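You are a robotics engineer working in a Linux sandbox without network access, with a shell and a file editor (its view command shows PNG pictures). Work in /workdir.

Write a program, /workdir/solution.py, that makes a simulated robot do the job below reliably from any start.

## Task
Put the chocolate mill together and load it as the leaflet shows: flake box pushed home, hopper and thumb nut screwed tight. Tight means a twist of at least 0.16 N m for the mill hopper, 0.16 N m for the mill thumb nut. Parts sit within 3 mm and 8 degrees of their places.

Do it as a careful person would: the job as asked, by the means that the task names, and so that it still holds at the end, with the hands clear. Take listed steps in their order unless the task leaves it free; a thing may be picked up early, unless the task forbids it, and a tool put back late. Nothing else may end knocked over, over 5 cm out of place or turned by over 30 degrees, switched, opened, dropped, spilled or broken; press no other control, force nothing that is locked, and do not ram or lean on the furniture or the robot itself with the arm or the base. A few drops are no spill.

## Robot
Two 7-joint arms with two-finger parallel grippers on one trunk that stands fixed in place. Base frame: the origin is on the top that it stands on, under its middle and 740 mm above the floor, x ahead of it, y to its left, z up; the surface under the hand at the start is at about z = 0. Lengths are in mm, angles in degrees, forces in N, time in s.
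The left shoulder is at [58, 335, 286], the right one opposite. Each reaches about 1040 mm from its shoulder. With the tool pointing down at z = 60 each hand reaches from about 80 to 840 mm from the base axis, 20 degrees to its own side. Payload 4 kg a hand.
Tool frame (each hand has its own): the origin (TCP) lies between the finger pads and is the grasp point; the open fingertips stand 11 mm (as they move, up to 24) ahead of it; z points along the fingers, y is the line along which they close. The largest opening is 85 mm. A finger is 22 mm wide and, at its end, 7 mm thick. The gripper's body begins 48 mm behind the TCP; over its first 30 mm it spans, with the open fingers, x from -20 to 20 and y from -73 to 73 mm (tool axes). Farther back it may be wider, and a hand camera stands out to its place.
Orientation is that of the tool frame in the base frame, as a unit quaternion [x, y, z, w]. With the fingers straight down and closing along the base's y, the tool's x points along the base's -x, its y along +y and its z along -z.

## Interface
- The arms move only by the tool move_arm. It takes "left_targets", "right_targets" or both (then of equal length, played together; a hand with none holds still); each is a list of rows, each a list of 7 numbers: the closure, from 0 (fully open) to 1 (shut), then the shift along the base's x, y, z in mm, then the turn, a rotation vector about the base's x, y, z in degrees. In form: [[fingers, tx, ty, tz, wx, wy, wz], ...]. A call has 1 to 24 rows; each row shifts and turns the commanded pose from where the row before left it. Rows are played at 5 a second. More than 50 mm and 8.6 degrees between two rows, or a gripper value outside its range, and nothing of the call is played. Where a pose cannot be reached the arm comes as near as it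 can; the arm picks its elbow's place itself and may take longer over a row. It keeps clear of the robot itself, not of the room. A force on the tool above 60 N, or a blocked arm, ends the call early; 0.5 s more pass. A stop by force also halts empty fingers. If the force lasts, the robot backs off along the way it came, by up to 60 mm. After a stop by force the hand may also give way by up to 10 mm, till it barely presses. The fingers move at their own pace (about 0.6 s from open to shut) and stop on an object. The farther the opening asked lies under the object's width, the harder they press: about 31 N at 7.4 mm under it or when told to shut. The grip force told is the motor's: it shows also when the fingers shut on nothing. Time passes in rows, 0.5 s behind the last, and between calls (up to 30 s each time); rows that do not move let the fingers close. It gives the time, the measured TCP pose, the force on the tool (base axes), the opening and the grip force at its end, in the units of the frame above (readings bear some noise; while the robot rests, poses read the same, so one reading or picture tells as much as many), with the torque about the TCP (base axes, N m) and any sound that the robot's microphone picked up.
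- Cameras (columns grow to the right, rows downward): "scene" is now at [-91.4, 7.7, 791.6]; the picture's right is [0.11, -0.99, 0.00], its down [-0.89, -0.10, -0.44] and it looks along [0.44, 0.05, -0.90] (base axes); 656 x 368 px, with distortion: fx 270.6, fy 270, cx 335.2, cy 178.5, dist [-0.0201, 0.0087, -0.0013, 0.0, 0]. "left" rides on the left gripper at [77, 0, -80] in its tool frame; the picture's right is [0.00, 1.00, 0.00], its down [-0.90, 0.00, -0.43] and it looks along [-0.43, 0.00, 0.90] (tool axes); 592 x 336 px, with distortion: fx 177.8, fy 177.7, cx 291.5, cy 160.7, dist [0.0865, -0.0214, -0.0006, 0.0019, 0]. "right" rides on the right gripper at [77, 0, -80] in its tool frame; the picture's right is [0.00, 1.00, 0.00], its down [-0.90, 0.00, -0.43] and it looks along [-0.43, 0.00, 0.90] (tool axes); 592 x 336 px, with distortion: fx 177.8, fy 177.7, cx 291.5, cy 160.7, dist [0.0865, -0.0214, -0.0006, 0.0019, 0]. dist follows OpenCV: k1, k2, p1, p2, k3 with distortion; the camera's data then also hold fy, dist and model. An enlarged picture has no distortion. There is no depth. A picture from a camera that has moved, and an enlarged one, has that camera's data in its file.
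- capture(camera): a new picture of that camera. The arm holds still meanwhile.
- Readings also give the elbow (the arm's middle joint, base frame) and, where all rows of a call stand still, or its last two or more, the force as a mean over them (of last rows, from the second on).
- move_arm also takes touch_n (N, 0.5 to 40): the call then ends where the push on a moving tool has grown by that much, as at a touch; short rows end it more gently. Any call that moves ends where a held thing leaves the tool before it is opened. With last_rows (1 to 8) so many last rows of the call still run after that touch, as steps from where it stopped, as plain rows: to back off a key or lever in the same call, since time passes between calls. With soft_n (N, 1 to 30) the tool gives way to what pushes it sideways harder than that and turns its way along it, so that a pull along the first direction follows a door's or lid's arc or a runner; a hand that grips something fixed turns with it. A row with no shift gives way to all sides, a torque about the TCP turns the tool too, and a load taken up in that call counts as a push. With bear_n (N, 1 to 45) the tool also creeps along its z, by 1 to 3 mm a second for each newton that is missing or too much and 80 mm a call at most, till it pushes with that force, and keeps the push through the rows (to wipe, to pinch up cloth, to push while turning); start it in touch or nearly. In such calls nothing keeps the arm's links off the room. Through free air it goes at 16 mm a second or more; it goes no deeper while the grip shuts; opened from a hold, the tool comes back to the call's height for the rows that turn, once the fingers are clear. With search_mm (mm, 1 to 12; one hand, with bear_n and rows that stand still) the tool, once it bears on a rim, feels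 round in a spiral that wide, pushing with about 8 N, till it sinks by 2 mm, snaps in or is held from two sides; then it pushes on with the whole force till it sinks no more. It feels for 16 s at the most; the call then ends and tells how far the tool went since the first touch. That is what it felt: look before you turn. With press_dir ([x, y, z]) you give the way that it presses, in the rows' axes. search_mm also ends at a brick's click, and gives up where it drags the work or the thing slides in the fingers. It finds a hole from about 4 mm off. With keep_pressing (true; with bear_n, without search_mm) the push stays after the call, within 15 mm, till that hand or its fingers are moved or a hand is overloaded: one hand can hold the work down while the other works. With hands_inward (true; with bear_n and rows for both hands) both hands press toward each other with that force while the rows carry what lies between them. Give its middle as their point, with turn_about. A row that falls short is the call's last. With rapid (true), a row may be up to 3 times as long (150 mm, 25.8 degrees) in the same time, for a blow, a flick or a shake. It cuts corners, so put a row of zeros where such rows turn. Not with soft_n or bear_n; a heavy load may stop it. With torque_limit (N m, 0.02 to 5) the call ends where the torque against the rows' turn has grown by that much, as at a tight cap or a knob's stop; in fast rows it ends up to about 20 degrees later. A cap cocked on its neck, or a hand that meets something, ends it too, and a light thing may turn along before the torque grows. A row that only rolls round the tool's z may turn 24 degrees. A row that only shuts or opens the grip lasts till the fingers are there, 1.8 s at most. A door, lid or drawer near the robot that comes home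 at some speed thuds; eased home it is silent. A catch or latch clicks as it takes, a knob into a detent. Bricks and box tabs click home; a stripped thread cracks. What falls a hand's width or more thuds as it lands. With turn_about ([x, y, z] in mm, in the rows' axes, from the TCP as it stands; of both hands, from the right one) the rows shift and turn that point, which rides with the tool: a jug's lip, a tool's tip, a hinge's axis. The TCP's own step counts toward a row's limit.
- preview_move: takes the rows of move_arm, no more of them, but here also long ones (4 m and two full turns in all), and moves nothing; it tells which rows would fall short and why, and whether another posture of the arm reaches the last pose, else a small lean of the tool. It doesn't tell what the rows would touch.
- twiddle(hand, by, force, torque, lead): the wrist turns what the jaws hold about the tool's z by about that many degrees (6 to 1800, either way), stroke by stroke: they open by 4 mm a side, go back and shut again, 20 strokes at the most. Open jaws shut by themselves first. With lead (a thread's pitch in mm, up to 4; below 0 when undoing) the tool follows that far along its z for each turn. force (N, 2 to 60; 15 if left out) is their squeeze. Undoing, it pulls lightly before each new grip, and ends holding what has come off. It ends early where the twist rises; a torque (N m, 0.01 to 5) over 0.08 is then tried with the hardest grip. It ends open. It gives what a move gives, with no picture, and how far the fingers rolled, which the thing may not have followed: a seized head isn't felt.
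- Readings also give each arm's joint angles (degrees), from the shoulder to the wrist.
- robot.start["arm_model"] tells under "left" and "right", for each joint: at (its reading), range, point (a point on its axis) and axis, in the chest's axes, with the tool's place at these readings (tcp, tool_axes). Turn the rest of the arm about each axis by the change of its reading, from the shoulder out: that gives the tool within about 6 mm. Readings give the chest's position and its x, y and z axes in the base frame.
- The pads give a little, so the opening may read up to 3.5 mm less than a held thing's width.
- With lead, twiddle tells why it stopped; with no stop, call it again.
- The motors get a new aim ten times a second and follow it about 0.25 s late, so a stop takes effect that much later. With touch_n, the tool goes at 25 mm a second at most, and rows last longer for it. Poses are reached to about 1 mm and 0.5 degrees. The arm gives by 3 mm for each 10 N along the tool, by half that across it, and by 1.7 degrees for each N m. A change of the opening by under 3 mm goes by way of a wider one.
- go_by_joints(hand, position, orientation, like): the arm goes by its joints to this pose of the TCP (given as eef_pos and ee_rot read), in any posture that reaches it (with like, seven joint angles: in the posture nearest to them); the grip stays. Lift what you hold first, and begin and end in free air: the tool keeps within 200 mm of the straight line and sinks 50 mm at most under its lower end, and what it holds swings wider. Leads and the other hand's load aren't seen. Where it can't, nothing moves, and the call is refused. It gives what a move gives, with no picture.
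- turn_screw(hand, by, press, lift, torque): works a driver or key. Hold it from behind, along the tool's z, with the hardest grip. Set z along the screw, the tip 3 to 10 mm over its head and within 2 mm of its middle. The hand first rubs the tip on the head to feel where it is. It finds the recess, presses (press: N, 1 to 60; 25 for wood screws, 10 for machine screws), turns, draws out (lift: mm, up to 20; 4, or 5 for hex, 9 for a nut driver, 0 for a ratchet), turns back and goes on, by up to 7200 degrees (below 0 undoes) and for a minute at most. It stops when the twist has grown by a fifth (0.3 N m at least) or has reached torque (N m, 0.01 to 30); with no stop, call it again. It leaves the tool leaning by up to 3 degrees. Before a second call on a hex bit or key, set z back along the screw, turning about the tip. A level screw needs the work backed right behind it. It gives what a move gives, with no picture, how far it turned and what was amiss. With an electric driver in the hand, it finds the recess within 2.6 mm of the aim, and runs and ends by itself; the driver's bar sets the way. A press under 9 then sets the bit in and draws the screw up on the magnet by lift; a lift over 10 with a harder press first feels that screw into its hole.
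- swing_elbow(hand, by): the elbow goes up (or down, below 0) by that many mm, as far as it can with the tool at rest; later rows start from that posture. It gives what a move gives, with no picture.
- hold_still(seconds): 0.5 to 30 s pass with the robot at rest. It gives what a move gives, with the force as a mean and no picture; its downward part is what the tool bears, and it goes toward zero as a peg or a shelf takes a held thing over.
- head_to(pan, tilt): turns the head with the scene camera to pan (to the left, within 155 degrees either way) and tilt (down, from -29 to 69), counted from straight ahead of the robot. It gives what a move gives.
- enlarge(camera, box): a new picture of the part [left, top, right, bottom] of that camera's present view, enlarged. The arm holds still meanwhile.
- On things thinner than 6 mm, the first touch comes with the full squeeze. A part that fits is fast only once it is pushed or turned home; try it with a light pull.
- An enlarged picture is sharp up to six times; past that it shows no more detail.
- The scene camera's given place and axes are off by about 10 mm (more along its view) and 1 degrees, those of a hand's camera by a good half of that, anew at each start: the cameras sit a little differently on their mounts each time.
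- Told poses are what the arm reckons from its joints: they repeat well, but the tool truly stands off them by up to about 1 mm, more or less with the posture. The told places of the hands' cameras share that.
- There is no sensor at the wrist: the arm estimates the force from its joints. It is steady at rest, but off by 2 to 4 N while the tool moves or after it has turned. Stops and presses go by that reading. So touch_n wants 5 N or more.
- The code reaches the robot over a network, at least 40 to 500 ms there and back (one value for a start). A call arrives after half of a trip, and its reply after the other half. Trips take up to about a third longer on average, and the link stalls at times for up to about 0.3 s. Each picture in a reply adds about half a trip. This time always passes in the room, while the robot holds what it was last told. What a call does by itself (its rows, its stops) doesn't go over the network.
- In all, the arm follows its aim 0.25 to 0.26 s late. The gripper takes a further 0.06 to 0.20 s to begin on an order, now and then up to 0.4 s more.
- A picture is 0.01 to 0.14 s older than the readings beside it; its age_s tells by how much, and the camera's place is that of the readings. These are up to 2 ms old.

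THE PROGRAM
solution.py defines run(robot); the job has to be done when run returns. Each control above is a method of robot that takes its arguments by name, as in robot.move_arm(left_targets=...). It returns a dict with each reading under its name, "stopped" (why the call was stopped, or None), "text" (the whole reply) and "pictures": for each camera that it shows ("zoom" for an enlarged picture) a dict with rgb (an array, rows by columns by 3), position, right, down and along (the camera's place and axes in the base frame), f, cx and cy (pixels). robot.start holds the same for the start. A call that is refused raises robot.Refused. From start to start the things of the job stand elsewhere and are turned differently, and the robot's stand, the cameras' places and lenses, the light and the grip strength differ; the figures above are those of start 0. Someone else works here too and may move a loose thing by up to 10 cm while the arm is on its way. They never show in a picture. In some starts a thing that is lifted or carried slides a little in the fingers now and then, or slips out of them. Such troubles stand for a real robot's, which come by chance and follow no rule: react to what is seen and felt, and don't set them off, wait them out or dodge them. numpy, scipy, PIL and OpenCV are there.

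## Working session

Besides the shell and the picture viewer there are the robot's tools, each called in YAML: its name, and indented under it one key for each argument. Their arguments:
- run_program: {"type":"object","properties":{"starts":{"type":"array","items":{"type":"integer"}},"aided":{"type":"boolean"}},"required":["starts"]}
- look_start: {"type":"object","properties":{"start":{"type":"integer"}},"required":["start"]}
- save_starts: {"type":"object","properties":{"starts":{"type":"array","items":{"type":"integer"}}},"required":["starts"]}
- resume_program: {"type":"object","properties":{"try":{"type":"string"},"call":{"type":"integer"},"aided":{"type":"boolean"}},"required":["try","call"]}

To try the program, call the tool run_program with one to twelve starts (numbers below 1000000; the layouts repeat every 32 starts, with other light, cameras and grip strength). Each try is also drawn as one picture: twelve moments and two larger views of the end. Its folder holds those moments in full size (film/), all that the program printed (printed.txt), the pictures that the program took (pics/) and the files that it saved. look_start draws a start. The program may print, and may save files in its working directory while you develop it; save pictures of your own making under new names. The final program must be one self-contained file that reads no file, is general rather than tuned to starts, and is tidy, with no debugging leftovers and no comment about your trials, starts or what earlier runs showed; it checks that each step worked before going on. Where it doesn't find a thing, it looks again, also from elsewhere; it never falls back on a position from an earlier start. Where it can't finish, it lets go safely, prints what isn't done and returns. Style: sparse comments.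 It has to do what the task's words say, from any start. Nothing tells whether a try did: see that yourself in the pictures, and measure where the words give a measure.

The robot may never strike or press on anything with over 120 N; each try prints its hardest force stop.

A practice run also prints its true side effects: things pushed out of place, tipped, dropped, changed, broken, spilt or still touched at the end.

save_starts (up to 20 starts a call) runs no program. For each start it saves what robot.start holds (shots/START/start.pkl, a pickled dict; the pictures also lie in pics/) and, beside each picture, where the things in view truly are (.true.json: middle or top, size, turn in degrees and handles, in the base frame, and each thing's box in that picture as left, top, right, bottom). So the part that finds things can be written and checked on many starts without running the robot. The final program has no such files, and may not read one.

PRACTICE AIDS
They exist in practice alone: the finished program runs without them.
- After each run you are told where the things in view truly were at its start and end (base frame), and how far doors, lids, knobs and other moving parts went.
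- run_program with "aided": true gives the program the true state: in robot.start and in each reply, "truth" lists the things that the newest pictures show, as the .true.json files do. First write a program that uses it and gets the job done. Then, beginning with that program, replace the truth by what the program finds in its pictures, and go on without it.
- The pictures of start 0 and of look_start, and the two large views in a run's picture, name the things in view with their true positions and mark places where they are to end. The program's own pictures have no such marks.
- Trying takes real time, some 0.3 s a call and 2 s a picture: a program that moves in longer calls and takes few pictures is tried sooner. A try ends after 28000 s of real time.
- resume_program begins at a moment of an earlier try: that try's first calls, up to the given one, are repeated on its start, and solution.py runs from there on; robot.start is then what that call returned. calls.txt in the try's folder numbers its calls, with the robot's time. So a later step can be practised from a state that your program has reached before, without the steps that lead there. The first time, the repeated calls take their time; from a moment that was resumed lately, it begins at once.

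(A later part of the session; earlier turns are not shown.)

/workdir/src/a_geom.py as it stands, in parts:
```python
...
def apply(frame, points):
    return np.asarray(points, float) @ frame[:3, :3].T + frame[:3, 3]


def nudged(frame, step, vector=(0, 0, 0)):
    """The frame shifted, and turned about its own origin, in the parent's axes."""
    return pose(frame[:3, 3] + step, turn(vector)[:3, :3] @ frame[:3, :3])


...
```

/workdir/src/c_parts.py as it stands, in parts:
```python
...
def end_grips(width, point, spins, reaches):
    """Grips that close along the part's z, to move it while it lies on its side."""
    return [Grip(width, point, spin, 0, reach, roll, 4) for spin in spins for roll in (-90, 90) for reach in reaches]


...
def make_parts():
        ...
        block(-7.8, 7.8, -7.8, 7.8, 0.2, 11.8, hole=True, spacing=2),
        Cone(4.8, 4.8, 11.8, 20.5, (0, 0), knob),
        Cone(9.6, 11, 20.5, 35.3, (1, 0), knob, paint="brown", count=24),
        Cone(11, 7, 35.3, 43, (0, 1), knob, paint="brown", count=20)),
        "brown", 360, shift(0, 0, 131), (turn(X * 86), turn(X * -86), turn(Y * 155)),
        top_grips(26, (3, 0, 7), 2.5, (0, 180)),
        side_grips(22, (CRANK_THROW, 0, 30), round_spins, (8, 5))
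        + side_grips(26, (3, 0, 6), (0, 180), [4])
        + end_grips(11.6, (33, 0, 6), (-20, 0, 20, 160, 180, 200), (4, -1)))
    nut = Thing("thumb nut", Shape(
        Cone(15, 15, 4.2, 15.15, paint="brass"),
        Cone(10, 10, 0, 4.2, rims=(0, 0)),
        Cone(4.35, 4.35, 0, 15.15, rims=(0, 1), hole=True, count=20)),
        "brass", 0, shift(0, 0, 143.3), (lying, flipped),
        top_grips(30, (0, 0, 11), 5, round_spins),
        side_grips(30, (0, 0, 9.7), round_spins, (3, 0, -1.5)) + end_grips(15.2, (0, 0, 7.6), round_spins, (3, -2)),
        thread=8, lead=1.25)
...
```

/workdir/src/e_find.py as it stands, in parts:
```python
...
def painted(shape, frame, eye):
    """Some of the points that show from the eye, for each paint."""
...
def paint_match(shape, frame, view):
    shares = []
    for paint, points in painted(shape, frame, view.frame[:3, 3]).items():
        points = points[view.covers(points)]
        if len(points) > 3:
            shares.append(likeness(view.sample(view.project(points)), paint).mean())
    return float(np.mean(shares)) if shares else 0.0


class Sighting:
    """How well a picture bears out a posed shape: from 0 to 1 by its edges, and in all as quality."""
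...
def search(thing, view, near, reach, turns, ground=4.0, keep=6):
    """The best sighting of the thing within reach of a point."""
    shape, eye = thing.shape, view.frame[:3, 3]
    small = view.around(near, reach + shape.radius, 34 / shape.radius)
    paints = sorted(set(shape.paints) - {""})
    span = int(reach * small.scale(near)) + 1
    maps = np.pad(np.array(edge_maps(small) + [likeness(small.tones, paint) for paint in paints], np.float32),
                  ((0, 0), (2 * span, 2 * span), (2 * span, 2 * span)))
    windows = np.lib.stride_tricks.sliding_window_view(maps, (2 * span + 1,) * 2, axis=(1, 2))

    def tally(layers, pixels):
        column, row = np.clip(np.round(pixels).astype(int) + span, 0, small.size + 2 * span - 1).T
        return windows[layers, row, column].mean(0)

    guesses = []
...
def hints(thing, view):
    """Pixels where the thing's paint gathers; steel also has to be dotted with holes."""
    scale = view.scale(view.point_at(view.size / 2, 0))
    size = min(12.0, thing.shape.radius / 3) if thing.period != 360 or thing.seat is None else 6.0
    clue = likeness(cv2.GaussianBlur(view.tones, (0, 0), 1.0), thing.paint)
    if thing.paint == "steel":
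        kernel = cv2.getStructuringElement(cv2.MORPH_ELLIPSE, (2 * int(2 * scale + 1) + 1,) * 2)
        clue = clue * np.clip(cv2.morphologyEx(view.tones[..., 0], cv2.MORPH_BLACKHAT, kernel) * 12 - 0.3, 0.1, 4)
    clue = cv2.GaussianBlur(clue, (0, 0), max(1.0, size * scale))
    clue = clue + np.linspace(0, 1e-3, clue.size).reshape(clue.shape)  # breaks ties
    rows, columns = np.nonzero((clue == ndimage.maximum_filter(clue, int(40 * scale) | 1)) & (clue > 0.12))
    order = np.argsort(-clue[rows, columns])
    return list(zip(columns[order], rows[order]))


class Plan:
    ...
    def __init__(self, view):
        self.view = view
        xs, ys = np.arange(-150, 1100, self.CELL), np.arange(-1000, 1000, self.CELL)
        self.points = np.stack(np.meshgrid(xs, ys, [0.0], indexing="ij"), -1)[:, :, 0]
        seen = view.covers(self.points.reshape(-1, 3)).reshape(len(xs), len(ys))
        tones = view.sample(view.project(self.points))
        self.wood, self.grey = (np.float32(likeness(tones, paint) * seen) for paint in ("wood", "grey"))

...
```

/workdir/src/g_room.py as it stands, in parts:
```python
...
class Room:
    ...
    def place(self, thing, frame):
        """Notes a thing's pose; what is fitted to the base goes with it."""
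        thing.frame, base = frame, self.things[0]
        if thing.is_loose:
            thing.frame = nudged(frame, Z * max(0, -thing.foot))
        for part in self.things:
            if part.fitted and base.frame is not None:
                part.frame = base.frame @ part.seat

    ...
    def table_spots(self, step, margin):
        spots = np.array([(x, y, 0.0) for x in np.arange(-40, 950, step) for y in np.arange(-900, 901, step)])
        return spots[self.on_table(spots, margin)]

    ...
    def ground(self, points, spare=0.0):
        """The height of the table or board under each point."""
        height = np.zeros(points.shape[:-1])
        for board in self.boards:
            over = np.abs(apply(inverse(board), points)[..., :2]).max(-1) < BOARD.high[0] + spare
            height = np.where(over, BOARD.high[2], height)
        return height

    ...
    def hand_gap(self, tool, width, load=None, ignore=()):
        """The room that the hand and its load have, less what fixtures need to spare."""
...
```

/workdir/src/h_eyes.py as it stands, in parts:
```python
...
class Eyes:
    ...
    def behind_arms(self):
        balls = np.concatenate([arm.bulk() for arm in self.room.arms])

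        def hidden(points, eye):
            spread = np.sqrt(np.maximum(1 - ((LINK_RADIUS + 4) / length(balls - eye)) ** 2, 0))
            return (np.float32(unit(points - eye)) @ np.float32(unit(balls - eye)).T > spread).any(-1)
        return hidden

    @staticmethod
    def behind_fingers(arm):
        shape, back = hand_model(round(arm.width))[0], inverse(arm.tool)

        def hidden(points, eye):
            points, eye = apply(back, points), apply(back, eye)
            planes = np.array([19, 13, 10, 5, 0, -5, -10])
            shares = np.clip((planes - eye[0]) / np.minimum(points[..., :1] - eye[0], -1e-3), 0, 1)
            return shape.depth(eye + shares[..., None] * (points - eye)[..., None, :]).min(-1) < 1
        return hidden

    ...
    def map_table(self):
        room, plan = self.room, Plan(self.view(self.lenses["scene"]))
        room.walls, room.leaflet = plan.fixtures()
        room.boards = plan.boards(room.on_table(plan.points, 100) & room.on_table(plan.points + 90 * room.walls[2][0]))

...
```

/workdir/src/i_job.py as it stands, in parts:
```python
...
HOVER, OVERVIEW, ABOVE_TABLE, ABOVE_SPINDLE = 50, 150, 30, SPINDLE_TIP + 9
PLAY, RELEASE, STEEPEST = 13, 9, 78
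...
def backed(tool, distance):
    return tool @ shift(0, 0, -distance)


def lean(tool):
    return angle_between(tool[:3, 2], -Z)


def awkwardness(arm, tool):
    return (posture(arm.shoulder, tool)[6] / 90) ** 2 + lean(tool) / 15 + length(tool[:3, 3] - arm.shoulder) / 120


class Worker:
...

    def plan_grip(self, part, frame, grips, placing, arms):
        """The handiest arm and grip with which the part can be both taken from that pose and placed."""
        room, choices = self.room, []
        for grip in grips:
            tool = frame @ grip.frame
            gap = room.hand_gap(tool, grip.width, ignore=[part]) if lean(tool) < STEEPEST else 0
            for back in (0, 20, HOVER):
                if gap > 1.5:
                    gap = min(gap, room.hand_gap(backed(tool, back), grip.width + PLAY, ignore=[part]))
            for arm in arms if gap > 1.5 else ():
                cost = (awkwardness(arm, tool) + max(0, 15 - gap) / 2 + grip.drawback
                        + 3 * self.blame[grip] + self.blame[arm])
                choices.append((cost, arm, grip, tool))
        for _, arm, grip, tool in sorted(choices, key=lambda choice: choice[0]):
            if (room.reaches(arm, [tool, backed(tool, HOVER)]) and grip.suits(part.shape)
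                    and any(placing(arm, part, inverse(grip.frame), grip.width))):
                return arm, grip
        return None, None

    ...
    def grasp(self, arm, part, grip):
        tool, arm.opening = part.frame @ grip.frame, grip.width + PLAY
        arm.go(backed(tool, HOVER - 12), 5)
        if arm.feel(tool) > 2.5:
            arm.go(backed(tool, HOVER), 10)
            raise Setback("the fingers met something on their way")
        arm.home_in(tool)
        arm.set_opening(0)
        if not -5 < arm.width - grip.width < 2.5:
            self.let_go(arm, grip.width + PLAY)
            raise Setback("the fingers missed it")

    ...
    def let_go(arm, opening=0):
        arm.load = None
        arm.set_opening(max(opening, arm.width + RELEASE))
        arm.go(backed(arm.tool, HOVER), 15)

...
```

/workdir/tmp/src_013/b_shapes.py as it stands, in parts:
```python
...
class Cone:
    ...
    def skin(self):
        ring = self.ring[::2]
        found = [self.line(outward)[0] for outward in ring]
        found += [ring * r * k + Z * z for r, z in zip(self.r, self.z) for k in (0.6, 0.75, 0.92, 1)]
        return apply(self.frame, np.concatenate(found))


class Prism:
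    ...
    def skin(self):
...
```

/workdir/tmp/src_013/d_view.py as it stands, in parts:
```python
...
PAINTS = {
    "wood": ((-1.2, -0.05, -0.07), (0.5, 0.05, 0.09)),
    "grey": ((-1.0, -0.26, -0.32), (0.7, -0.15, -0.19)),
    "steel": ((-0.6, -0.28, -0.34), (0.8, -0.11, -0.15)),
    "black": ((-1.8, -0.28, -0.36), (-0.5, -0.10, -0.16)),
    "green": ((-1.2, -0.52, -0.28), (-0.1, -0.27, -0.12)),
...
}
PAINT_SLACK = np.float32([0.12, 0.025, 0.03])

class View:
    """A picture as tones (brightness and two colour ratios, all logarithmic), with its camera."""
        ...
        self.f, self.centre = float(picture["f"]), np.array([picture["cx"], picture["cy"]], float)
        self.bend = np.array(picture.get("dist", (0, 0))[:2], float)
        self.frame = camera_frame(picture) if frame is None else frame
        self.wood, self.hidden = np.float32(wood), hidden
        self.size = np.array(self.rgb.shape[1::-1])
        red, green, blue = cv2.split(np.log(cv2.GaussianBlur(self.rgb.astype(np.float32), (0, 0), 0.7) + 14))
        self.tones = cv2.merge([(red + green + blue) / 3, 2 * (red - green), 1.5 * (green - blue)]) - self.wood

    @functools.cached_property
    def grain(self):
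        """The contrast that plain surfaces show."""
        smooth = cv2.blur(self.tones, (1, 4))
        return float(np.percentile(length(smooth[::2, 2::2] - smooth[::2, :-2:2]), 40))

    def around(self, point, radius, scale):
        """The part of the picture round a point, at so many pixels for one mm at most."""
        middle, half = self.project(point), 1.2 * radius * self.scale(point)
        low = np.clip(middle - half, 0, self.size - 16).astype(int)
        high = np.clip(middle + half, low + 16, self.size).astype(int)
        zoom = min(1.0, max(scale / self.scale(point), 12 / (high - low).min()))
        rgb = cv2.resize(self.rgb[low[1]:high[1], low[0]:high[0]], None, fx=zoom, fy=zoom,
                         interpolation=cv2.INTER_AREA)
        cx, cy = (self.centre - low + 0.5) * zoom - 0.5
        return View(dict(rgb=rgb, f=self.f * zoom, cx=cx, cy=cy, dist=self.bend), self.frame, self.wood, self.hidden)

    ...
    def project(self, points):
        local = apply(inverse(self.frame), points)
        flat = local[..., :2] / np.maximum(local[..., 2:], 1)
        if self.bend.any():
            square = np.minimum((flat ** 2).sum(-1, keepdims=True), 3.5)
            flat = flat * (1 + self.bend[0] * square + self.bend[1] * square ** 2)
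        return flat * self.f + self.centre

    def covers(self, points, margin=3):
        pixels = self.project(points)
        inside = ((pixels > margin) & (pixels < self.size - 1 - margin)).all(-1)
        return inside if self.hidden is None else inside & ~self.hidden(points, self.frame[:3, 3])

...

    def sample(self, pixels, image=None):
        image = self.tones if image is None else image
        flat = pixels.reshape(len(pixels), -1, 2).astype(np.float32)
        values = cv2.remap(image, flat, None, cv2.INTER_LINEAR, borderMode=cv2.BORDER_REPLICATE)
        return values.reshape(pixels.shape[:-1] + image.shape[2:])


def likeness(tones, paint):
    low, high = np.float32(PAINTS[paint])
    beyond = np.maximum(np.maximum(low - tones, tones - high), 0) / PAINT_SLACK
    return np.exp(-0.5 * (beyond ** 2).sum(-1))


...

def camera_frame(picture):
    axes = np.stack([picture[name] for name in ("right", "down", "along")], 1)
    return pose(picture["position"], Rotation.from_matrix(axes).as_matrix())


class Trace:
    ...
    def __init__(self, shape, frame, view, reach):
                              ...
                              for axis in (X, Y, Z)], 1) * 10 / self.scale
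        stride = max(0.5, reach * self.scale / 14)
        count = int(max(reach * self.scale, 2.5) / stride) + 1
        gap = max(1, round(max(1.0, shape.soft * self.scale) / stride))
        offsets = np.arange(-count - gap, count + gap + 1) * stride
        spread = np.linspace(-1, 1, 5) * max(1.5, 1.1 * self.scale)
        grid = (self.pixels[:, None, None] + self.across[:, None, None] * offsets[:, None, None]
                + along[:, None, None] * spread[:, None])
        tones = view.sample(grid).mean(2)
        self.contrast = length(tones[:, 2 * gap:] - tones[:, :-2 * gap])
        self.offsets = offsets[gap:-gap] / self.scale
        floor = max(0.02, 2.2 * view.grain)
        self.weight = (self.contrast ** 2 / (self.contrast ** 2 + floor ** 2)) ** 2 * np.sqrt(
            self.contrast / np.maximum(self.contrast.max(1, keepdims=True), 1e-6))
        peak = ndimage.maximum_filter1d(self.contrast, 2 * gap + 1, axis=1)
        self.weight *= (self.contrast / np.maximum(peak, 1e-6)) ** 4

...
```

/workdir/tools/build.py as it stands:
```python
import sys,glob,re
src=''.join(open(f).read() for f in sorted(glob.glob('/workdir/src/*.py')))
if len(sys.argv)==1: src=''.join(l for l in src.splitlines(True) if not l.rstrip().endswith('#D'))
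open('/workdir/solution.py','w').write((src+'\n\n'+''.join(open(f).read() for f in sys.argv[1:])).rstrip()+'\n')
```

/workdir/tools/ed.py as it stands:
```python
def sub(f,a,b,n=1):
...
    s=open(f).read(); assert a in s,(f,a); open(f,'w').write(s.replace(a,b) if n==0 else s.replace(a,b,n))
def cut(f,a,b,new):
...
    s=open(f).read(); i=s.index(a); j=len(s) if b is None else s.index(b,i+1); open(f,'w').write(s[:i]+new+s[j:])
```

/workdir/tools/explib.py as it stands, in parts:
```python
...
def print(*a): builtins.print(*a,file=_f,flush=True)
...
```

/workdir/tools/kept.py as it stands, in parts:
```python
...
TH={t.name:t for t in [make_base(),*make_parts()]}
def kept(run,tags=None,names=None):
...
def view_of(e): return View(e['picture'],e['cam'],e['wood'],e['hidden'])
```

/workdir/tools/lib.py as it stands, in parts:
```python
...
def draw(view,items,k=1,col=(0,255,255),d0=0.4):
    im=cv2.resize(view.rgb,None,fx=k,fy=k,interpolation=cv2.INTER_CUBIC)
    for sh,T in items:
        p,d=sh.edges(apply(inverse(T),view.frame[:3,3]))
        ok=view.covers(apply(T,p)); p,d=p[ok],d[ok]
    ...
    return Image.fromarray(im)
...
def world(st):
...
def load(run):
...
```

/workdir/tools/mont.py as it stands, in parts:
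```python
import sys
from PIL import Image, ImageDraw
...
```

```bash
cd /workdir && cat src/f_arm.py && cat tmp/s6.py tmp/s7.py tmp/k1.py tools/kept.py tools/ed.py
```

```text
# ---------------------------------------------------------------- arms

UPPER_ARM, FOREARM, WRIST_TO_TCP, LINK_RADIUS = 420.8, 314.4, 309.5, 48
TOUCH = 7
JOINT_LOW = np.array([-170, -120, -170, 15, -170, 10, -171])
JOINT_HIGH = np.array([170, 120, 170, 143, 170, 115, 171])
JOINT_SIGNS = {"left": np.array([-1, 1, 1, 1, 1, 1, 1]), "right": np.array([1, 1, -1, 1, -1, 1, -1])}


class Setback(Exception):
    """A step went wrong and may be tried again; blame is how much that counts against the arm and grip."""

    blame = 1


class Mishap(Setback):
    """A thing has slipped or been moved."""

    blame = 0.4


class NoWay(Setback):
    """No clear way leads to a pose; nothing has moved."""


def chain(shoulder, angles):
    """The tool's pose, and each joint's place and axis."""
    frame, places, axes = pose(shoulder), [], []
    for axis, angle, link in zip((Z, Y, Z, Y, Z, Y, Z), angles, (0, 0, UPPER_ARM, 0, FOREARM, 0, WRIST_TO_TCP)):
        places.append(frame[:3, 3])
        axes.append(frame[:3, :3] @ axis)
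        frame = frame @ turn(axis * angle) @ shift(0, 0, link)
    return frame * (-1, -1, 1, 1), np.array(places), np.array(axes)


def posture(shoulder, tool, swivel=0):
    """Joint angles for a tool pose, the elbow swivelled so far from straight up."""
    wrist = apply(tool, -Z * WRIST_TO_TCP) - shoulder
    span, line = np.clip(length(wrist), 120, UPPER_ARM + FOREARM - 0.01), unit(wrist)
    up = apply(turn(line * swivel), unit(Z - line * line[2]))
    along = (UPPER_ARM ** 2 - FOREARM ** 2 + span ** 2) / (2 * span)
    upper = unit(line * along + up * np.sqrt(UPPER_ARM ** 2 - along ** 2))
    hinge = np.cross(up, line)
    rest = np.stack([np.cross(hinge, upper), hinge, upper], 1)
    first = min((ball_angles(rest, sign) for sign in (1, -1)), key=lambda angles: abs(angles[2]))
    bend = angle_between(upper, line * span - upper * UPPER_ARM)
    rest = (rest @ turn(Y * bend)[:3, :3]).T @ tool[:3, :3] * (-1, -1, 1)
    return np.r_[first, bend, ball_angles(rest, 1)]


def ball_angles(rotation, sign):
    """Turns about z, y and z that make up a rotation."""
    first, second = heading(sign * rotation[:, 2]), sign * angle_between(Z, rotation[:, 2])
    return first, second, heading((turn(Z * first) @ turn(Y * second))[:3, :3].T @ rotation[:, 0])


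def within_range(angles):
    return bool(((angles > JOINT_LOW) & (angles < JOINT_HIGH)).all())


def follow(shoulder, angles, tool):
    """The joints after a short step to that pose, with the least joint motion."""
    for _ in range(2):
        frame, places, axes = chain(shoulder, angles)
        slopes = np.c_[np.radians(np.cross(axes, frame[:3, 3] - places)), axes].T
        angles = angles + np.linalg.pinv(slopes) @ difference(frame, tool)
    return angles


def straight(start, end, step=45.0, angle=8.0):
    """Poses along the straight way, without the first."""
    change = difference(start, end)
    count = int(max(length(change[:3]) / step, length(change[3:]) / angle)) + 1
    return [nudged(start, change[:3] * k / count, change[3:] * k / count) for k in range(1, count + 1)]


def through(start, goals, step=45.0, angle=8.0):
    return [frame for a, b in zip([start, *goals], goals) for frame in straight(a, b, step, angle)]


class Arm:
    """One arm with its hand and camera; load is the part that it holds, at held in the tool's frame."""

    def __init__(self, robot, side, readings):
        self.robot, self.side, self.readings = robot, side, readings
        self.shoulder = np.r_[robot.start["arm_model"][side]["point"][0][:2], robot.start["chest position"][2]]
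        self.mount, self.opening, self.rest, self.wood = MOUNT, 85.0, None, None
        self.load, self.held, self.firm = None, None, False

    def reading(self, name):
        return np.array(self.readings[f"{self.side}_{name}"], float)

    @property
    def tool(self):
        return pose(self.reading("eef_pos"), Rotation.from_quat(self.reading("ee_rot")).as_matrix())

    @property
    def angles(self):
        return self.reading("joint angles") * JOINT_SIGNS[self.side]

    @property
    def width(self):
        return float(self.reading("grip_width"))

    @property
    def twist(self):
        return float(self.reading("moment")[2])

    def call(self, control, **arguments):
        try:
            reply = getattr(self.robot, control)(**arguments)
        except self.robot.Refused as refusal:
            raise Setback(f"{control} was refused: {refusal}") from refusal
        self.readings.update(reply)
        if self.load:
            self.load.frame = self.tool @ self.held
            if self.width < 4 or "left the tool" in (reply["stopped"] or ""):
                self.load.lose()
                self.load, self.opening = None, 85.0
                raise Mishap("it slipped out of the fingers")
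        return reply

    def play(self, changes, **options):
        """Plays shifts and turns as rows; tells whether a touch that was asked for ended them."""
        rows = [[float(np.clip(1 - self.opening / 85, 0, 1)), *map(float, change)] for change in changes]
        for first in range(0, len(rows), 24):
            stopped = self.call("move_arm", **{f"{self.side}_targets": rows[first:first + 24]}, **options)["stopped"]
            if stopped and not options:
                raise Setback(f"the {self.side} arm was stopped: {stopped}")
            if stopped:
                return True
        return False

    def trace(self, frames, **options):
        return self.play([difference(a, b) for a, b in zip([self.tool, *frames], frames)], **options)

    def go(self, goal, step, **options):
        return self.trace(straight(self.tool, goal, step), **options)

    def feel(self, goal, step=5.0):
        """Goes slowly and stops at a touch, if a second try bears it out; gives the mm still to go."""
        left = np.inf
        for _ in range(5):
            self.go(goal, step, touch_n=TOUCH)
            before, left = left, length(goal[:3, 3] - self.tool[:3, 3])
            if left < 2.5 or left > before - 2:
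                break
        return left

    def home_in(self, goal):
        """Makes up for what the arm has fallen short of the goal."""
        for _ in range(2):
            error = goal[:3, 3] - self.tool[:3, 3]
            if length(error * (1, 1, 0.5)) > 0.55:
                self.play([np.r_[0.7 * error, 0, 0, 0]])

    def set_opening(self, opening):
        self.opening = min(opening, 85.0)
        self.play([np.zeros(6)])

    def take_posture(self, angles):
        tool = self.tool
        self.call("go_by_joints", hand=self.side, position=tool[:3, 3].tolist(),
                  orientation=Rotation.from_matrix(tool[:3, :3]).as_quat().tolist(),
                  like=(angles * JOINT_SIGNS[self.side]).tolist())

    def links(self, angles):
        """Points along the middle of the arm, from its foot to the gripper."""
        tool, places, _ = chain(self.shoulder, angles)
        knots = [self.shoulder * (1, 1, 0), places[0], places[3], places[5], apply(tool, -Z * 160)]
        return np.concatenate([np.linspace(a, b, 10) for a, b in zip(knots, knots[1:])])

    def bulk(self, angles=None):
        """Middles of balls, as thick as the links, that cover the arm and its hand."""
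        angles = self.angles if angles is None else angles
        hand = [(0, -35, -20), (0, 35, -20), (0, -35, -70), (0, 35, -70), (0, 0, -115), (70, 0, -95), (-40, 0, -165)]
        return np.concatenate([self.links(angles), apply(chain(self.shoulder, angles)[0], hand)])


exec(open('/workdir/tools/sim.py').read())
sim,w=restore(sys.argv[1]); sim.ev=[]
print([(t.name,P(t.frame)) for t in w.room.things])
print([p.name for p in w.obstacles()])
t=time.time(); print(play(sim,w),time.time()-t)
exec(open('/workdir/tools/sim.py').read())
sim,w=restore(sys.argv[1]); sim.ev=[]; part=w.crank; room=w.room
for grip in part.spare_grips[-24:]:
    if lean(part.frame@grip.frame)>80: continue
    tool=part.frame@grip.frame
    print(round(lean(tool)),grip.suits(part.shape),room.hand_gap(tool,grip.width,ignore=[part]),[room.hand_gap(backed(tool,b),grip.width+PLAY,ignore=[part]) for b in (0,20,50)],[room.reaches(a,[tool]) for a in w.arms],tool[:3,3])
print(w.free_spots(part))
exec(open('/workdir/tools/kept.py').read())
E=[e for e in kept('016_start32',['pin','measure']) if e['camera']!='scene']; seen=set(); ims=[]
for e in E:
    if e['pic'] in seen: continue
    seen.add(e['pic']); v=view_of(e); f=e['found'][0] if e['tag']=='pin' else e['found']; sh=TH[e['name']].shape; s=Sighting(sh,f,v)
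    print(len(ims),e['clock'],e['camera'],e['tag'],e['name'],'edges %.2f paint %.2f q %.2f grain %.3f scale %.1f'%(s.edges,paint_match(sh,f,v),s.quality,v.grain,v.scale(f[:3,3])),(apply(f,sh.middle)-e['truth']['centre']).round(),e['wood'])
    ims.append(draw(v,[(sh,f)]))
mont([ims[i] for i in (0,3,6,9,-9,-8,-3,-2,-1)],'/workdir/tmp/a.png',3,0.85)
exec(open('/workdir/tools/lib.py').read())
TH={t.name:t for t in [make_base(),*make_parts()]}
def kept(run,tags=None,names=None):
    L=load(run); room,eyes=world(L[0]['reply']); rd=room.arms[0].readings; truth={}
    for e in L:
        if e['kind'] in('call','start'):
            rd.update(e['reply']); truth.update({t['name']:t for t in e['reply'].get('truth') or []})
        elif e['kind']=='keep' and (not tags or e['tag'] in tags) and (not names or e['name'] in names):
            c=L[e['pic']]; cam=c['args'].get('camera'); arm=next((a for a in room.arms if a.side==cam),None)
            e=dict(e,camera=cam,truth=truth.get(TRUE[e['name']]),clock=rd['clock'],picture=c['reply']['pictures']['zoom'],hidden=eyes.behind_fingers(arm) if arm else eyes.behind_arms())
            yield e
def view_of(e): return View(e['picture'],e['cam'],e['wood'],e['hidden'])
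def sub(f,a,b,n=1):
    f='/workdir/src/'+f.removesuffix('.py')+'.py' if '/' not in f else f
    s=open(f).read(); assert a in s,(f,a); open(f,'w').write(s.replace(a,b) if n==0 else s.replace(a,b,n))
def cut(f,a,b,new):
    f='/workdir/src/'+f.removesuffix('.py')+'.py' if '/' not in f else f
    s=open(f).read(); i=s.index(a); j=len(s) if b is None else s.index(b,i+1); open(f,'w').write(s[:i]+new+s[j:])
```

```bash
cd /workdir && cat > tmp/e1.py <<'EOF'
exec(open('/workdir/tools/ed.py').read())
sub('i_job','''    def plan_grip(self, part, frame, grips, placing, arms):''','''    def way_in(self, part, tool, width):
        """How much wider than the part the fingers can open on their way in, and the room that is then left."""
        for play in (PLAY, PLAY / 2):
            gap = min(self.room.hand_gap(backed(tool, back), width + play, ignore=[part]) for back in (0, 20, HOVER))
            if gap > 1.5:
                break
        return play, gap

    def plan_grip(self, part, frame, grips, placing, arms):''')
sub('i_job','''            gap = room.hand_gap(tool, grip.width, ignore=[part]) if lean(tool) < STEEPEST else 0
            for back in (0, 20, HOVER):
                if gap > 1.5:
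                    gap = min(gap, room.hand_gap(backed(tool, back), grip.width + PLAY, ignore=[part]))
            for arm in arms if gap > 1.5 else ():
                cost = (awkwardness(arm, tool) + max(0, 15 - gap) / 2 + grip.drawback
''','''            if lean(tool) > STEEPEST or room.hand_gap(tool, grip.width, ignore=[part]) < 1.5:
                continue
            play, gap = self.way_in(part, tool, grip.width)
            for arm in arms if gap > 1.5 else ():
                cost = (awkwardness(arm, tool) + max(0, 15 - gap) / 2 + PLAY - play + grip.drawback
''')
sub('i_job','''        tool, arm.opening = part.frame @ grip.frame, grip.width + PLAY
''','''        tool = part.frame @ grip.frame
        arm.opening = opening = grip.width + self.way_in(part, tool, grip.width)[0]
''')
sub('i_job','self.let_go(arm, grip.width + PLAY)','self.let_go(arm, opening)')
sub('c_parts','''        + end_grips(11.6, (33, 0, 6), (-20, 0, 20, 160, 180, 200), (4, -1)))''',
'''        + [grip for x in (20, 33) for grip in end_grips(11.6, (x, 0, 6), (-20, 0, 20, 160, 180, 200), (4, -1, -4))])''')
sub('g_room','''            thing.frame = nudged(frame, Z * max(0, -thing.foot))
''','''            skin = apply(frame, thing.shape.skin)
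            thing.frame = nudged(frame, Z * max(0, (self.ground(skin, -8) - skin[:, 2]).max()))
''')
EOF
python3 tmp/e1.py && python3 tools/build.py tools/dev.py && export OMP_NUM_THREADS=1 && python3 tmp/s7.py 016_start14 && (timeout 500 python3 tmp/s6.py 016_start14 | tail -40)
```

```text
25 True 5.049087393311538 [-1.0, np.float64(10.313290076216564), np.float64(33.45852402692978)] [True, True] [ 300.37 -227.13   30.1 ]
25 True 5.054630280581378 [-1.0, np.float64(14.164301247821527), np.float64(37.60082914894207)] [True, True] [ 302.42 -227.67   34.63]
25 True 5.526821632522569 [np.float64(2.287074777960953), np.float64(16.34559871041057), 40.0] [True, True] [ 303.65 -228.     37.35]
16 True 5.235087558493319 [-1.0, np.float64(10.766189350833084), np.float64(37.999489909474875)] [True, False] [ 286.38 -225.56   31.29]
16 True 5.39488933874587 [-1.0, np.float64(15.58176736435458), 40.0] [True, False] [ 285.05 -225.72   36.11]
16 True 5.703837461833757 [np.float64(1.0163172065932713), np.float64(18.47111417246748), 40.0] [True, False] [ 284.25 -225.82   39.  ]
6 True 4.903902202023247 [-1.0, np.float64(13.21981376987743), np.float64(35.080809808183815)] [True, True] [ 293.47 -226.44   31.94]
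6 True 5.166822065544508 [np.float64(-0.20423767805272064), np.float64(18.190911637498402), np.float64(38.20726420800267)] [True, True] [ 293.85 -226.81   36.91]
6 True 5.324573983657245 [np.float64(2.262528282347734), np.float64(21.17357035807099), 40.0] [True, True] [ 294.08 -227.04   39.89]
25 True 5.049087393311538 [-1.0, np.float64(10.313290076216568), np.float64(33.45852402692981)] [True, True] [ 300.37 -227.13   30.1 ]
25 True 5.0546302805814065 [-1.0, np.float64(14.164301247821527), np.float64(37.60082914894207)] [True, True] [ 302.42 -227.67   34.63]
25 True 5.526821632522569 [np.float64(2.287074777960953), np.float64(16.34559871041057), 40.0] [True, True] [ 303.65 -228.     37.35]
[array([380.,  40.,   0.]), array([ 400., -200.,    0.]), array([220., 120.,   0.]), array([600., 240.,   0.]), array([280.,  40.,   0.]), array([ 340., -520.,    0.])]
[('base', '[262.28 -87.6    0.  ] yaw -15.4 tilt 0.0'), ('flake box', '[366.52 279.37   7.7 ] yaw -90.6 tilt 1.9'), ('grating disc', '[411.58 -87.57   2.15] yaw 0.0 tilt 0.7'), ('hopper', '[473.36 153.48   9.41] yaw -0.1 tilt 0.6'), ('chocolate wheel', '[ 417.66 -401.39    3.36] yaw 0.0 tilt 0.5'), ('press plate', '[ 252.81 -389.79    6.32] yaw 61.1 tilt 0.4'), ('crank', '[ 258.52 -227.16   13.8 ] yaw -6.4 tilt 86.2'), ('thumb nut', '[ 459.13 -308.97    2.73] yaw -0.0 tilt 0.7')]
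['crank']
['box2: stage30', 'plate0: stage'] 10.612813234329224
```

```bash
cd /workdir && cat > tmp/e2.py <<'EOF'
exec(open('/workdir/tools/ed.py').read())
sub('d_view','''    def around(self, point, radius, scale):''','''    @functools.cached_property
    def colours(self):
        """The tones and, as a fourth layer, the glare: where the red is overexposed."""
        return np.dstack([self.tones, np.minimum(3 * cv2.blur(np.float32(self.rgb[..., 0] > 250), (3, 3)), 1)])

    def around(self, point, radius, scale):''')
cut('d_view','def likeness(tones, paint):','def camera_frame','''def likeness(colours, paint):
    (low, high), tones = np.float32(PAINTS[paint]), colours[..., :3]
    beyond = np.maximum(np.maximum(low - GLARE_LOSS * colours[..., 3:] - tones, tones - high), 0) / PAINT_SLACK
    return np.exp(-0.5 * (beyond ** 2).sum(-1))


def wood_tone(picture, spots):
    """The tone of the wood among those spots of the table."""
    view = View(picture)
    colours = view.sample(view.project(spots[view.covers(spots)]), view.colours)
    wood = colours[colours[:, 2] > np.percentile(colours[:, 2], [5, 85]).mean()]
    matt = wood[wood[:, 3] <= np.percentile(wood[:, 3], 5)]
    return np.r_[np.median(wood[:, 0]), np.median(matt[:, 1:3], 0)]


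''')
sub('d_view','''PAINT_SLACK = np.float32([0.12, 0.025, 0.03])''','''PAINT_SLACK, GLARE_LOSS = np.float32([(0.12, 0.025, 0.03), (0, 0.25, 0)])''')
sub('d_view','''    def sample(self, pixels, image=None):
        image = self.tones if image is None else image
''','''    @staticmethod
    def sample(pixels, image):
''')
sub('d_view','view.sample(grid).mean(2)','view.sample(grid, view.tones).mean(2)')
sub('e_find','likeness(view.sample(view.project(points)), paint)','likeness(view.sample(view.project(points), view.colours), paint)')
sub('e_find','likeness(small.tones, paint)','likeness(small.colours, paint)')
sub('e_find','likeness(cv2.GaussianBlur(view.tones, (0, 0), 1.0), thing.paint)','likeness(cv2.GaussianBlur(view.colours, (0, 0), 1.0), thing.paint)')
sub('e_find','''        tones = view.sample(view.project(self.points))
        self.wood, self.grey = (np.float32(likeness(tones, paint) * seen)''','''        colours = view.sample(view.project(self.points), view.colours)
        self.wood, self.grey = (np.float32(likeness(colours, paint) * seen)''')
EOF
python3 tmp/e2.py; grep -n "sample(" src/*.py tools/*.py | cut -c1-170; python3 tools/build.py tools/dev.py; cat tools/lib.py | head -60
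cat > tmp/k2.py <<'EOF'
exec(open('/workdir/tools/kept.py').read())
run=sys.argv[1]
L=load(run); room,eyes=world(L[0]['reply']); eyes.map_table(); woods={}
for e in L:
    if e['kind']=='call' and e.get('name')=='capture' and e['args']['camera']!='scene':
        c=e['args']['camera']; woods[c]=wood_tone(e['reply']['pictures'][c],room.table_spots(10,40))
print(woods)
E=[e for e in kept(run,['pin','measure']) if e['camera']!='scene']; seen=set(); ims=[]
for e in E:
    if e['pic'] in seen: continue
    old=e['wood']; e['wood']=woods[e['camera']]
    seen.add(e['pic']); v=view_of(e); f=e['found'][0] if e['tag']=='pin' else e['found']; sh=TH[e['name']].shape; s=Sighting(sh,f,v)
    det={p:np.median(v.sample(v.project(q),v.colours),0).round(2).tolist() for p,q in painted(sh,f,v.frame[:3,3]).items()}
    print(len(ims),e['clock'],e['camera'],e['tag'],e['name'],'edges %.2f paint %.2f q %.2f'%(s.edges,paint_match(sh,f,v),s.quality),(apply(f,sh.middle)-e['truth']['centre']).round(),{k:np.round(x,2) for k,x in det.items()})
    ims.append(draw(v,[(sh,f)]))
    if len(ims)>16: break
EOF
python3 tmp/k2.py 016_start32 | cut -c1-220
```

```text
src/d_view.py:90:    def sample(pixels, image):
src/d_view.py:105:    colours = view.sample(view.project(spots[view.covers(spots)]), view.colours)
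src/d_view.py:141:        tones = view.sample(grid, view.tones).mean(2)
src/e_find.py:66:            shares.append(likeness(view.sample(view.project(points), view.colours), paint).mean())
src/e_find.py:151:        colours = view.sample(view.project(self.points), view.colours)
import pickle,sys,glob,json,time,os
sys.path.insert(0,'/workdir/tools')
from mont import *
for _f in sorted(glob.glob('/workdir/src/*.py')): exec(compile(open(_f).read(),_f,'exec'))
np.set_printoptions(precision=2,suppress=True,linewidth=170)
def draw(view,items,k=1,col=(0,255,255),d0=0.4):
    im=cv2.resize(view.rgb,None,fx=k,fy=k,interpolation=cv2.INTER_CUBIC)
    for sh,T in items:
        p,d=sh.edges(apply(inverse(T),view.frame[:3,3]))
        ok=view.covers(apply(T,p)); p,d=p[ok],d[ok]
        a=(view.project(apply(T,p-d0*d))+0.5)*k-0.5;b=(view.project(apply(T,p+d0*d))+0.5)*k-0.5
        for u,v in zip(a,b): cv2.line(im,tuple((u*16).astype(int).tolist()),tuple((v*16).astype(int).tolist()),col,1,cv2.LINE_AA,4)
    return Image.fromarray(im)
def shot(s):
    st=pickle.load(open(f'/workdir/shots/{s}/start.pkl','rb')); d={}
    for f in glob.glob(f'/workdir/shots/{s}/pics/*.true.json'):
        for t in json.load(open(f))['things']: d[t['name']]=t
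    return st,d
TRUE={'base':'chocolate mill base','flake box':'mill flake box','grating disc':'grating disc','hopper':'mill hopper','chocolate wheel':'white chocolate wheel','press plate':'mill press plate','crank':'mill crank','thumb nut':'mill thumb nut'}
def true_frame(th,t): return pose(t['centre'])@turn(Z*t['yaw'])@pose(-th.shape.middle)
class Fake:
    class Refused(Exception): pass
    def __init__(s,st): s.start=st
def world(st):
    r=Fake(st); rd=dict(st); arms=[Arm(r,h,rd) for h in('left','right')]; room=Room(arms,[make_base(),*make_parts()]); return room,Eyes(r,room)
QUIET=False
def note(*a):
    if not QUIET: print(*(f'{v:.2f}' if isinstance(v,float) else v for v in a))
def P(T): return 'None' if T is None else f"{T[:3,3]} yaw {heading(T[:3,0]):.1f} tilt {angle_between(T[:3,2],Z):.1f}"
def keep(*a,**k): pass
def load(run):
    return pickle.load(open(glob.glob(f'/workdir/runs/*{run}/log.pkl')[0],'rb'))
def truth_at(L,i=None,first=False):
    d={}
    for l in L[:None if i is None else i+1]:
        for t in (l.get('reply') or {}).get('truth') or []:
            if not first or t['name'] not in d: d[t['name']]=t
    return d
def kept(L,tag=None,name=None):
    """yields (entry, view with occlusion, thing)"""
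    w=Worker(Fake(L[0]['reply'])); th={t.name:t for t in w.room.things}
    for e in L:
        if e['kind']=='call': w.arms[0].readings.update(e['reply'])
        if e['kind']=='keep' and tag in (None,e['tag']) and name in (None,e['name']):
            c=L[e['pic']]; cam=c['args']['camera']; arm={'left':w.arms[0],'right':w.arms[1]}.get(cam)
            if arm: arm.wood=e['wood']
            v=w.eyes.view(list(c['reply']['pictures'].values())[0],arm); v.frame=e['cam']; e['camera']=cam
            yield e,v,th[e['name']]
def label(im,text):
    ImageDraw.Draw(im).text((3,3),text,fill=(255,0,0),font_size=14); return im
def crop(v,sh,F,size=330,items=None,margin=1.0):
    m=apply(F,sh.middle); k=size/(2*margin*sh.radius*v.scale(m)); im=draw(v,[(sh,F)] if items is None else items,k); c=v.project(m)*k
    return im.crop((int(c[0]-size/2),int(c[1]-size/2),int(c[0]+size/2),int(c[1]+size/2)))
{'left': array([5.34, 0.57, 0.48], dtype=float32), 'right': array([4.99, 0.33, 0.38], dtype=float32)}
0 96.3 left pin flake box edges 0.63 paint 0.74 q 0.63 [-2. -5. 18.] {np.str_('beech'): array([-0.82,  0.06, -0.02,  0.  ]), np.str_('brass'): array([-0.66,  0.19,  0.47,  0.  ])}
1 112.7 left measure flake box edges 0.25 paint 0.22 q 0.14 [-6. -4. 16.] {np.str_('beech'): array([-0.2 , -0.03,  0.01,  0.03]), np.str_('brass'): array([ 0.13, -0.52, -0.01,  1.  ])}
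2 118.6 left pin flake box edges 0.82 paint 0.97 q 0.82 [ 0. -1. -2.] {np.str_('beech'): array([-0.32,  0.1 ,  0.12,  0.  ]), np.str_('brass'): array([-0.57,  0.22,  0.53,  0.  ])}
3 133.5 left measure flake box edges 0.69 paint 0.99 q 0.69 [-0.  0. -0.] {np.str_('beech'): array([-0.53,  0.11,  0.11,  0.  ]), np.str_('brass'): array([-0.7 ,  0.23,  0.34,  0.  ])}
4 138.9 left pin flake box edges 0.68 paint 0.94 q 0.68 [-1.  1. -1.] {np.str_('beech'): array([-0.51,  0.09,  0.12,  0.  ]), np.str_('brass'): array([-0.71,  0.23,  0.33,  0.  ])}
5 138.9 left pin flake box edges 0.62 paint 0.95 q 0.62 [-1.  1. -2.] {np.str_('beech'): array([-0.49,  0.08,  0.1 ,  0.  ]), np.str_('brass'): array([-0.7 ,  0.19,  0.28,  0.  ])}
6 144.6 left measure flake box edges 0.67 paint 1.00 q 0.67 [ 1.  1. -0.] {np.str_('beech'): array([-0.46,  0.09,  0.12,  0.  ]), np.str_('brass'): array([-0.72,  0.27,  0.38,  0.  ])}
7 149.3 left pin flake box edges 0.70 paint 0.93 q 0.70 [-0.  1. -1.] {np.str_('beech'): array([-0.34,  0.1 ,  0.12,  0.  ]), np.str_('brass'): array([-0.49,  0.29,  0.56,  0.  ])}
8 149.3 left pin flake box edges 0.66 paint 0.94 q 0.66 [-2.  1. -1.] {np.str_('beech'): array([-0.45,  0.09,  0.11,  0.  ]), np.str_('brass'): array([-0.56,  0.23,  0.4 ,  0.  ])}
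9 154.9 left measure flake box edges 0.65 paint 0.99 q 0.65 [-1.  1.  0.] {np.str_('beech'): array([-0.34,  0.09,  0.11,  0.  ]), np.str_('brass'): array([-0.66,  0.28,  0.42,  0.  ])}
10 160.1 left pin flake box edges 0.65 paint 0.96 q 0.65 [ 1.  3. -6.] {np.str_('beech'): array([-0.52,  0.09,  0.11,  0.  ]), np.str_('brass'): array([-0.61,  0.21,  0.49,  0.  ])}
11 160.1 left pin flake box edges 0.64 paint 1.00 q 0.64 [-0.  1.  1.] {np.str_('beech'): array([-0.39,  0.09,  0.1 ,  0.  ]), np.str_('brass'): array([-0.59,  0.15,  0.31,  0.  ])}
12 165.6 left measure flake box edges 0.69 paint 0.98 q 0.69 [ 0.  0. -0.] {np.str_('beech'): array([-0.63,  0.1 ,  0.1 ,  0.  ]), np.str_('brass'): array([-0.79,  0.23,  0.34,  0.  ])}
13 170.3 left pin flake box edges 0.75 paint 0.98 q 0.75 [ 0.  1. -1.] {np.str_('beech'): array([-0.55,  0.09,  0.12,  0.  ]), np.str_('brass'): array([-0.76,  0.25,  0.38,  0.  ])}
14 170.3 left pin flake box edges 0.56 paint 0.97 q 0.56 [ 11.   2. -10.] {np.str_('beech'): array([-0.31,  0.05,  0.1 ,  0.12]), np.str_('brass'): array([-0.6 ,  0.16,  0.53,  0.  ])}
15 180.1 left pin flake box edges 0.67 paint 0.99 q 0.67 [-1. -1. -1.] {np.str_('beech'): array([-0.2 ,  0.08,  0.15,  0.07]), np.str_('brass'): array([-0.51,  0.19,  0.47,  0.  ])}
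16 188.1 left pin flake box edges 0.73 paint 0.98 q 0.73 [-0.  1. -1.] {np.str_('beech'): array([-0.27,  0.06,  0.11,  0.  ]), np.str_('brass'): array([-0.73,  0.24,  0.39,  0.  ])}
```

```bash
cd /workdir && for s in 40 41 14; do echo == $s; grep -n -B4 "no longer" runs/016_start$s/out.txt | grep -v "^--" | cut -c1-170 | head -24; done; cat tools/moved.py
```

```text
== 40
52-  87.0 measure flake box [404.97 -97.74   0.  ] yaw -0.1 tilt 0.0 [-1.66  2.7  -1.01  0.43  1.03  1.26] 0.16
53-  87.0 pin flake box [ 386.82 -119.28   -1.35] yaw 90.6 tilt 9.7 0.26
54-  87.0 measure flake box [ 385.31 -123.08    4.01] yaw 90.4 tilt 7.7 [-21.32 -22.63   3.     5.77  -4.78  91.69] 0.24
55-  87.0 pin flake box [ 386.82 -119.28   -1.35] yaw 90.6 tilt 9.7 0.26
56:  87.0 SETBACK flake box it is no longer where it was
59- 102.0    # 53 move r 12  [509.2, -247.7, 322.9] F [2.9, 0.2, 3.7] Mz 0.47 w 85.30 0.10 J [6, 10, 2, 94, -9, 62, -73] 
60- 103.6    # 54 move r 5  [402.6, -136.0, 165.7] F [2.5, -2.7, 2.4] Mz 0.38 w 85.30 0.10 J [25, 18, 3, 114, -13, 43, -105] 
61- 103.6 pin flake box [ 384.84 -118.87    6.36] yaw 82.6 tilt 16.0 0.17
62- 103.6 leads flake box []
63: 103.6 SETBACK flake box it is no longer where it was
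== 41
81- 126.2 measure flake box [131.74 -69.09  -0.  ] yaw 112.1 tilt 0.0 [ 2.16 -3.51 -0.35  0.35  0.34  3.36] 0.12
82- 126.2 pin flake box [158.49 -28.33   5.86] yaw -38.3 tilt 7.8 0.26
83- 126.2 measure flake box [157.47 -28.89   3.78] yaw -37.9 tilt 6.5 [  27.89   36.69    3.43   -5.26    6.14 -146.42] 0.25
84- 126.2 pin flake box [158.49 -28.33   5.86] yaw -38.3 tilt 7.8 0.26
85: 126.2 SETBACK flake box it is no longer where it was
== 14
263- 424.6 measure flake box [206.74 116.34  -0.  ] yaw 120.6 tilt 0.0 [-4.06  2.22 -1.88  0.2  -0.18  0.55] 0.07
264- 424.6 pin flake box [187.64 124.04  12.25] yaw 170.3 tilt 10.5 0.28
265- 424.6 measure flake box [188.34 124.45  13.63] yaw 171.8 tilt 7.5 [-22.46  10.33  11.76   7.17  -3.53  51.61] 0.31
266- 424.6 pin flake box [187.64 124.04  12.25] yaw 170.3 tilt 10.5 0.28
267: 424.6 SETBACK flake box it is no longer where it was
268- 431.3    # 242 move r 3  [201.6, 154.1, 164.0] F [0.1, -0.5, -1.7] Mz 0.03 w 85.20 0.10 J [80, 42, 1, 74, 9, 76, -52] 
269- 431.3 pin flake box [211.75 130.45   8.25] yaw -155.9 tilt 10.9 0.18
270- 431.3 leads flake box [(0.42, [191.0, 183.0])]
271- 431.3 pin flake box [151.12 159.62   5.14] yaw 121.1 tilt 6.0 0.56
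272: 431.3 SETBACK flake box it is no longer where it was
import sys,glob,pickle,numpy as np
for d in sorted(sum((glob.glob(f'/workdir/runs/{a}*') for a in sys.argv[1:]),[])):
    try: L=[e for e in pickle.load(open(d+'/log.pkl','rb')) if e['kind'] in('call','start')]
    except Exception: continue
    last={}; near={}; rd={}; s=''
    for e in L:
        r=e['reply']; rd.update(r)
        for n,c in last.items():
            for h in('left','right'):
                if np.linalg.norm(np.array(rd[h+'_eef_pos'])-c)<75 and rd[h+'_grasp_force']>5: near[n]=True
        for t in r.get('truth') or []:
            c=np.array(t.get('centre') or t.get('top')); n=t['name']
            if n in last and np.linalg.norm(c-last[n])>8 and not near.get(n):
                s+=f"  t{rd['clock']:.0f} {n.split()[-1]} {(c-last[n]).astype(int)} hand {min(np.linalg.norm(np.array(rd[h+'_eef_pos'])-last[n]) for h in('left','right')):.0f};"
            last[n]=c; near[n]=any(np.linalg.norm(np.array(rd[h+'_eef_pos'])-c)<75 and rd[h+'_grasp_force']>5 for h in('left','right'))
    print(d[-12:],s)
```

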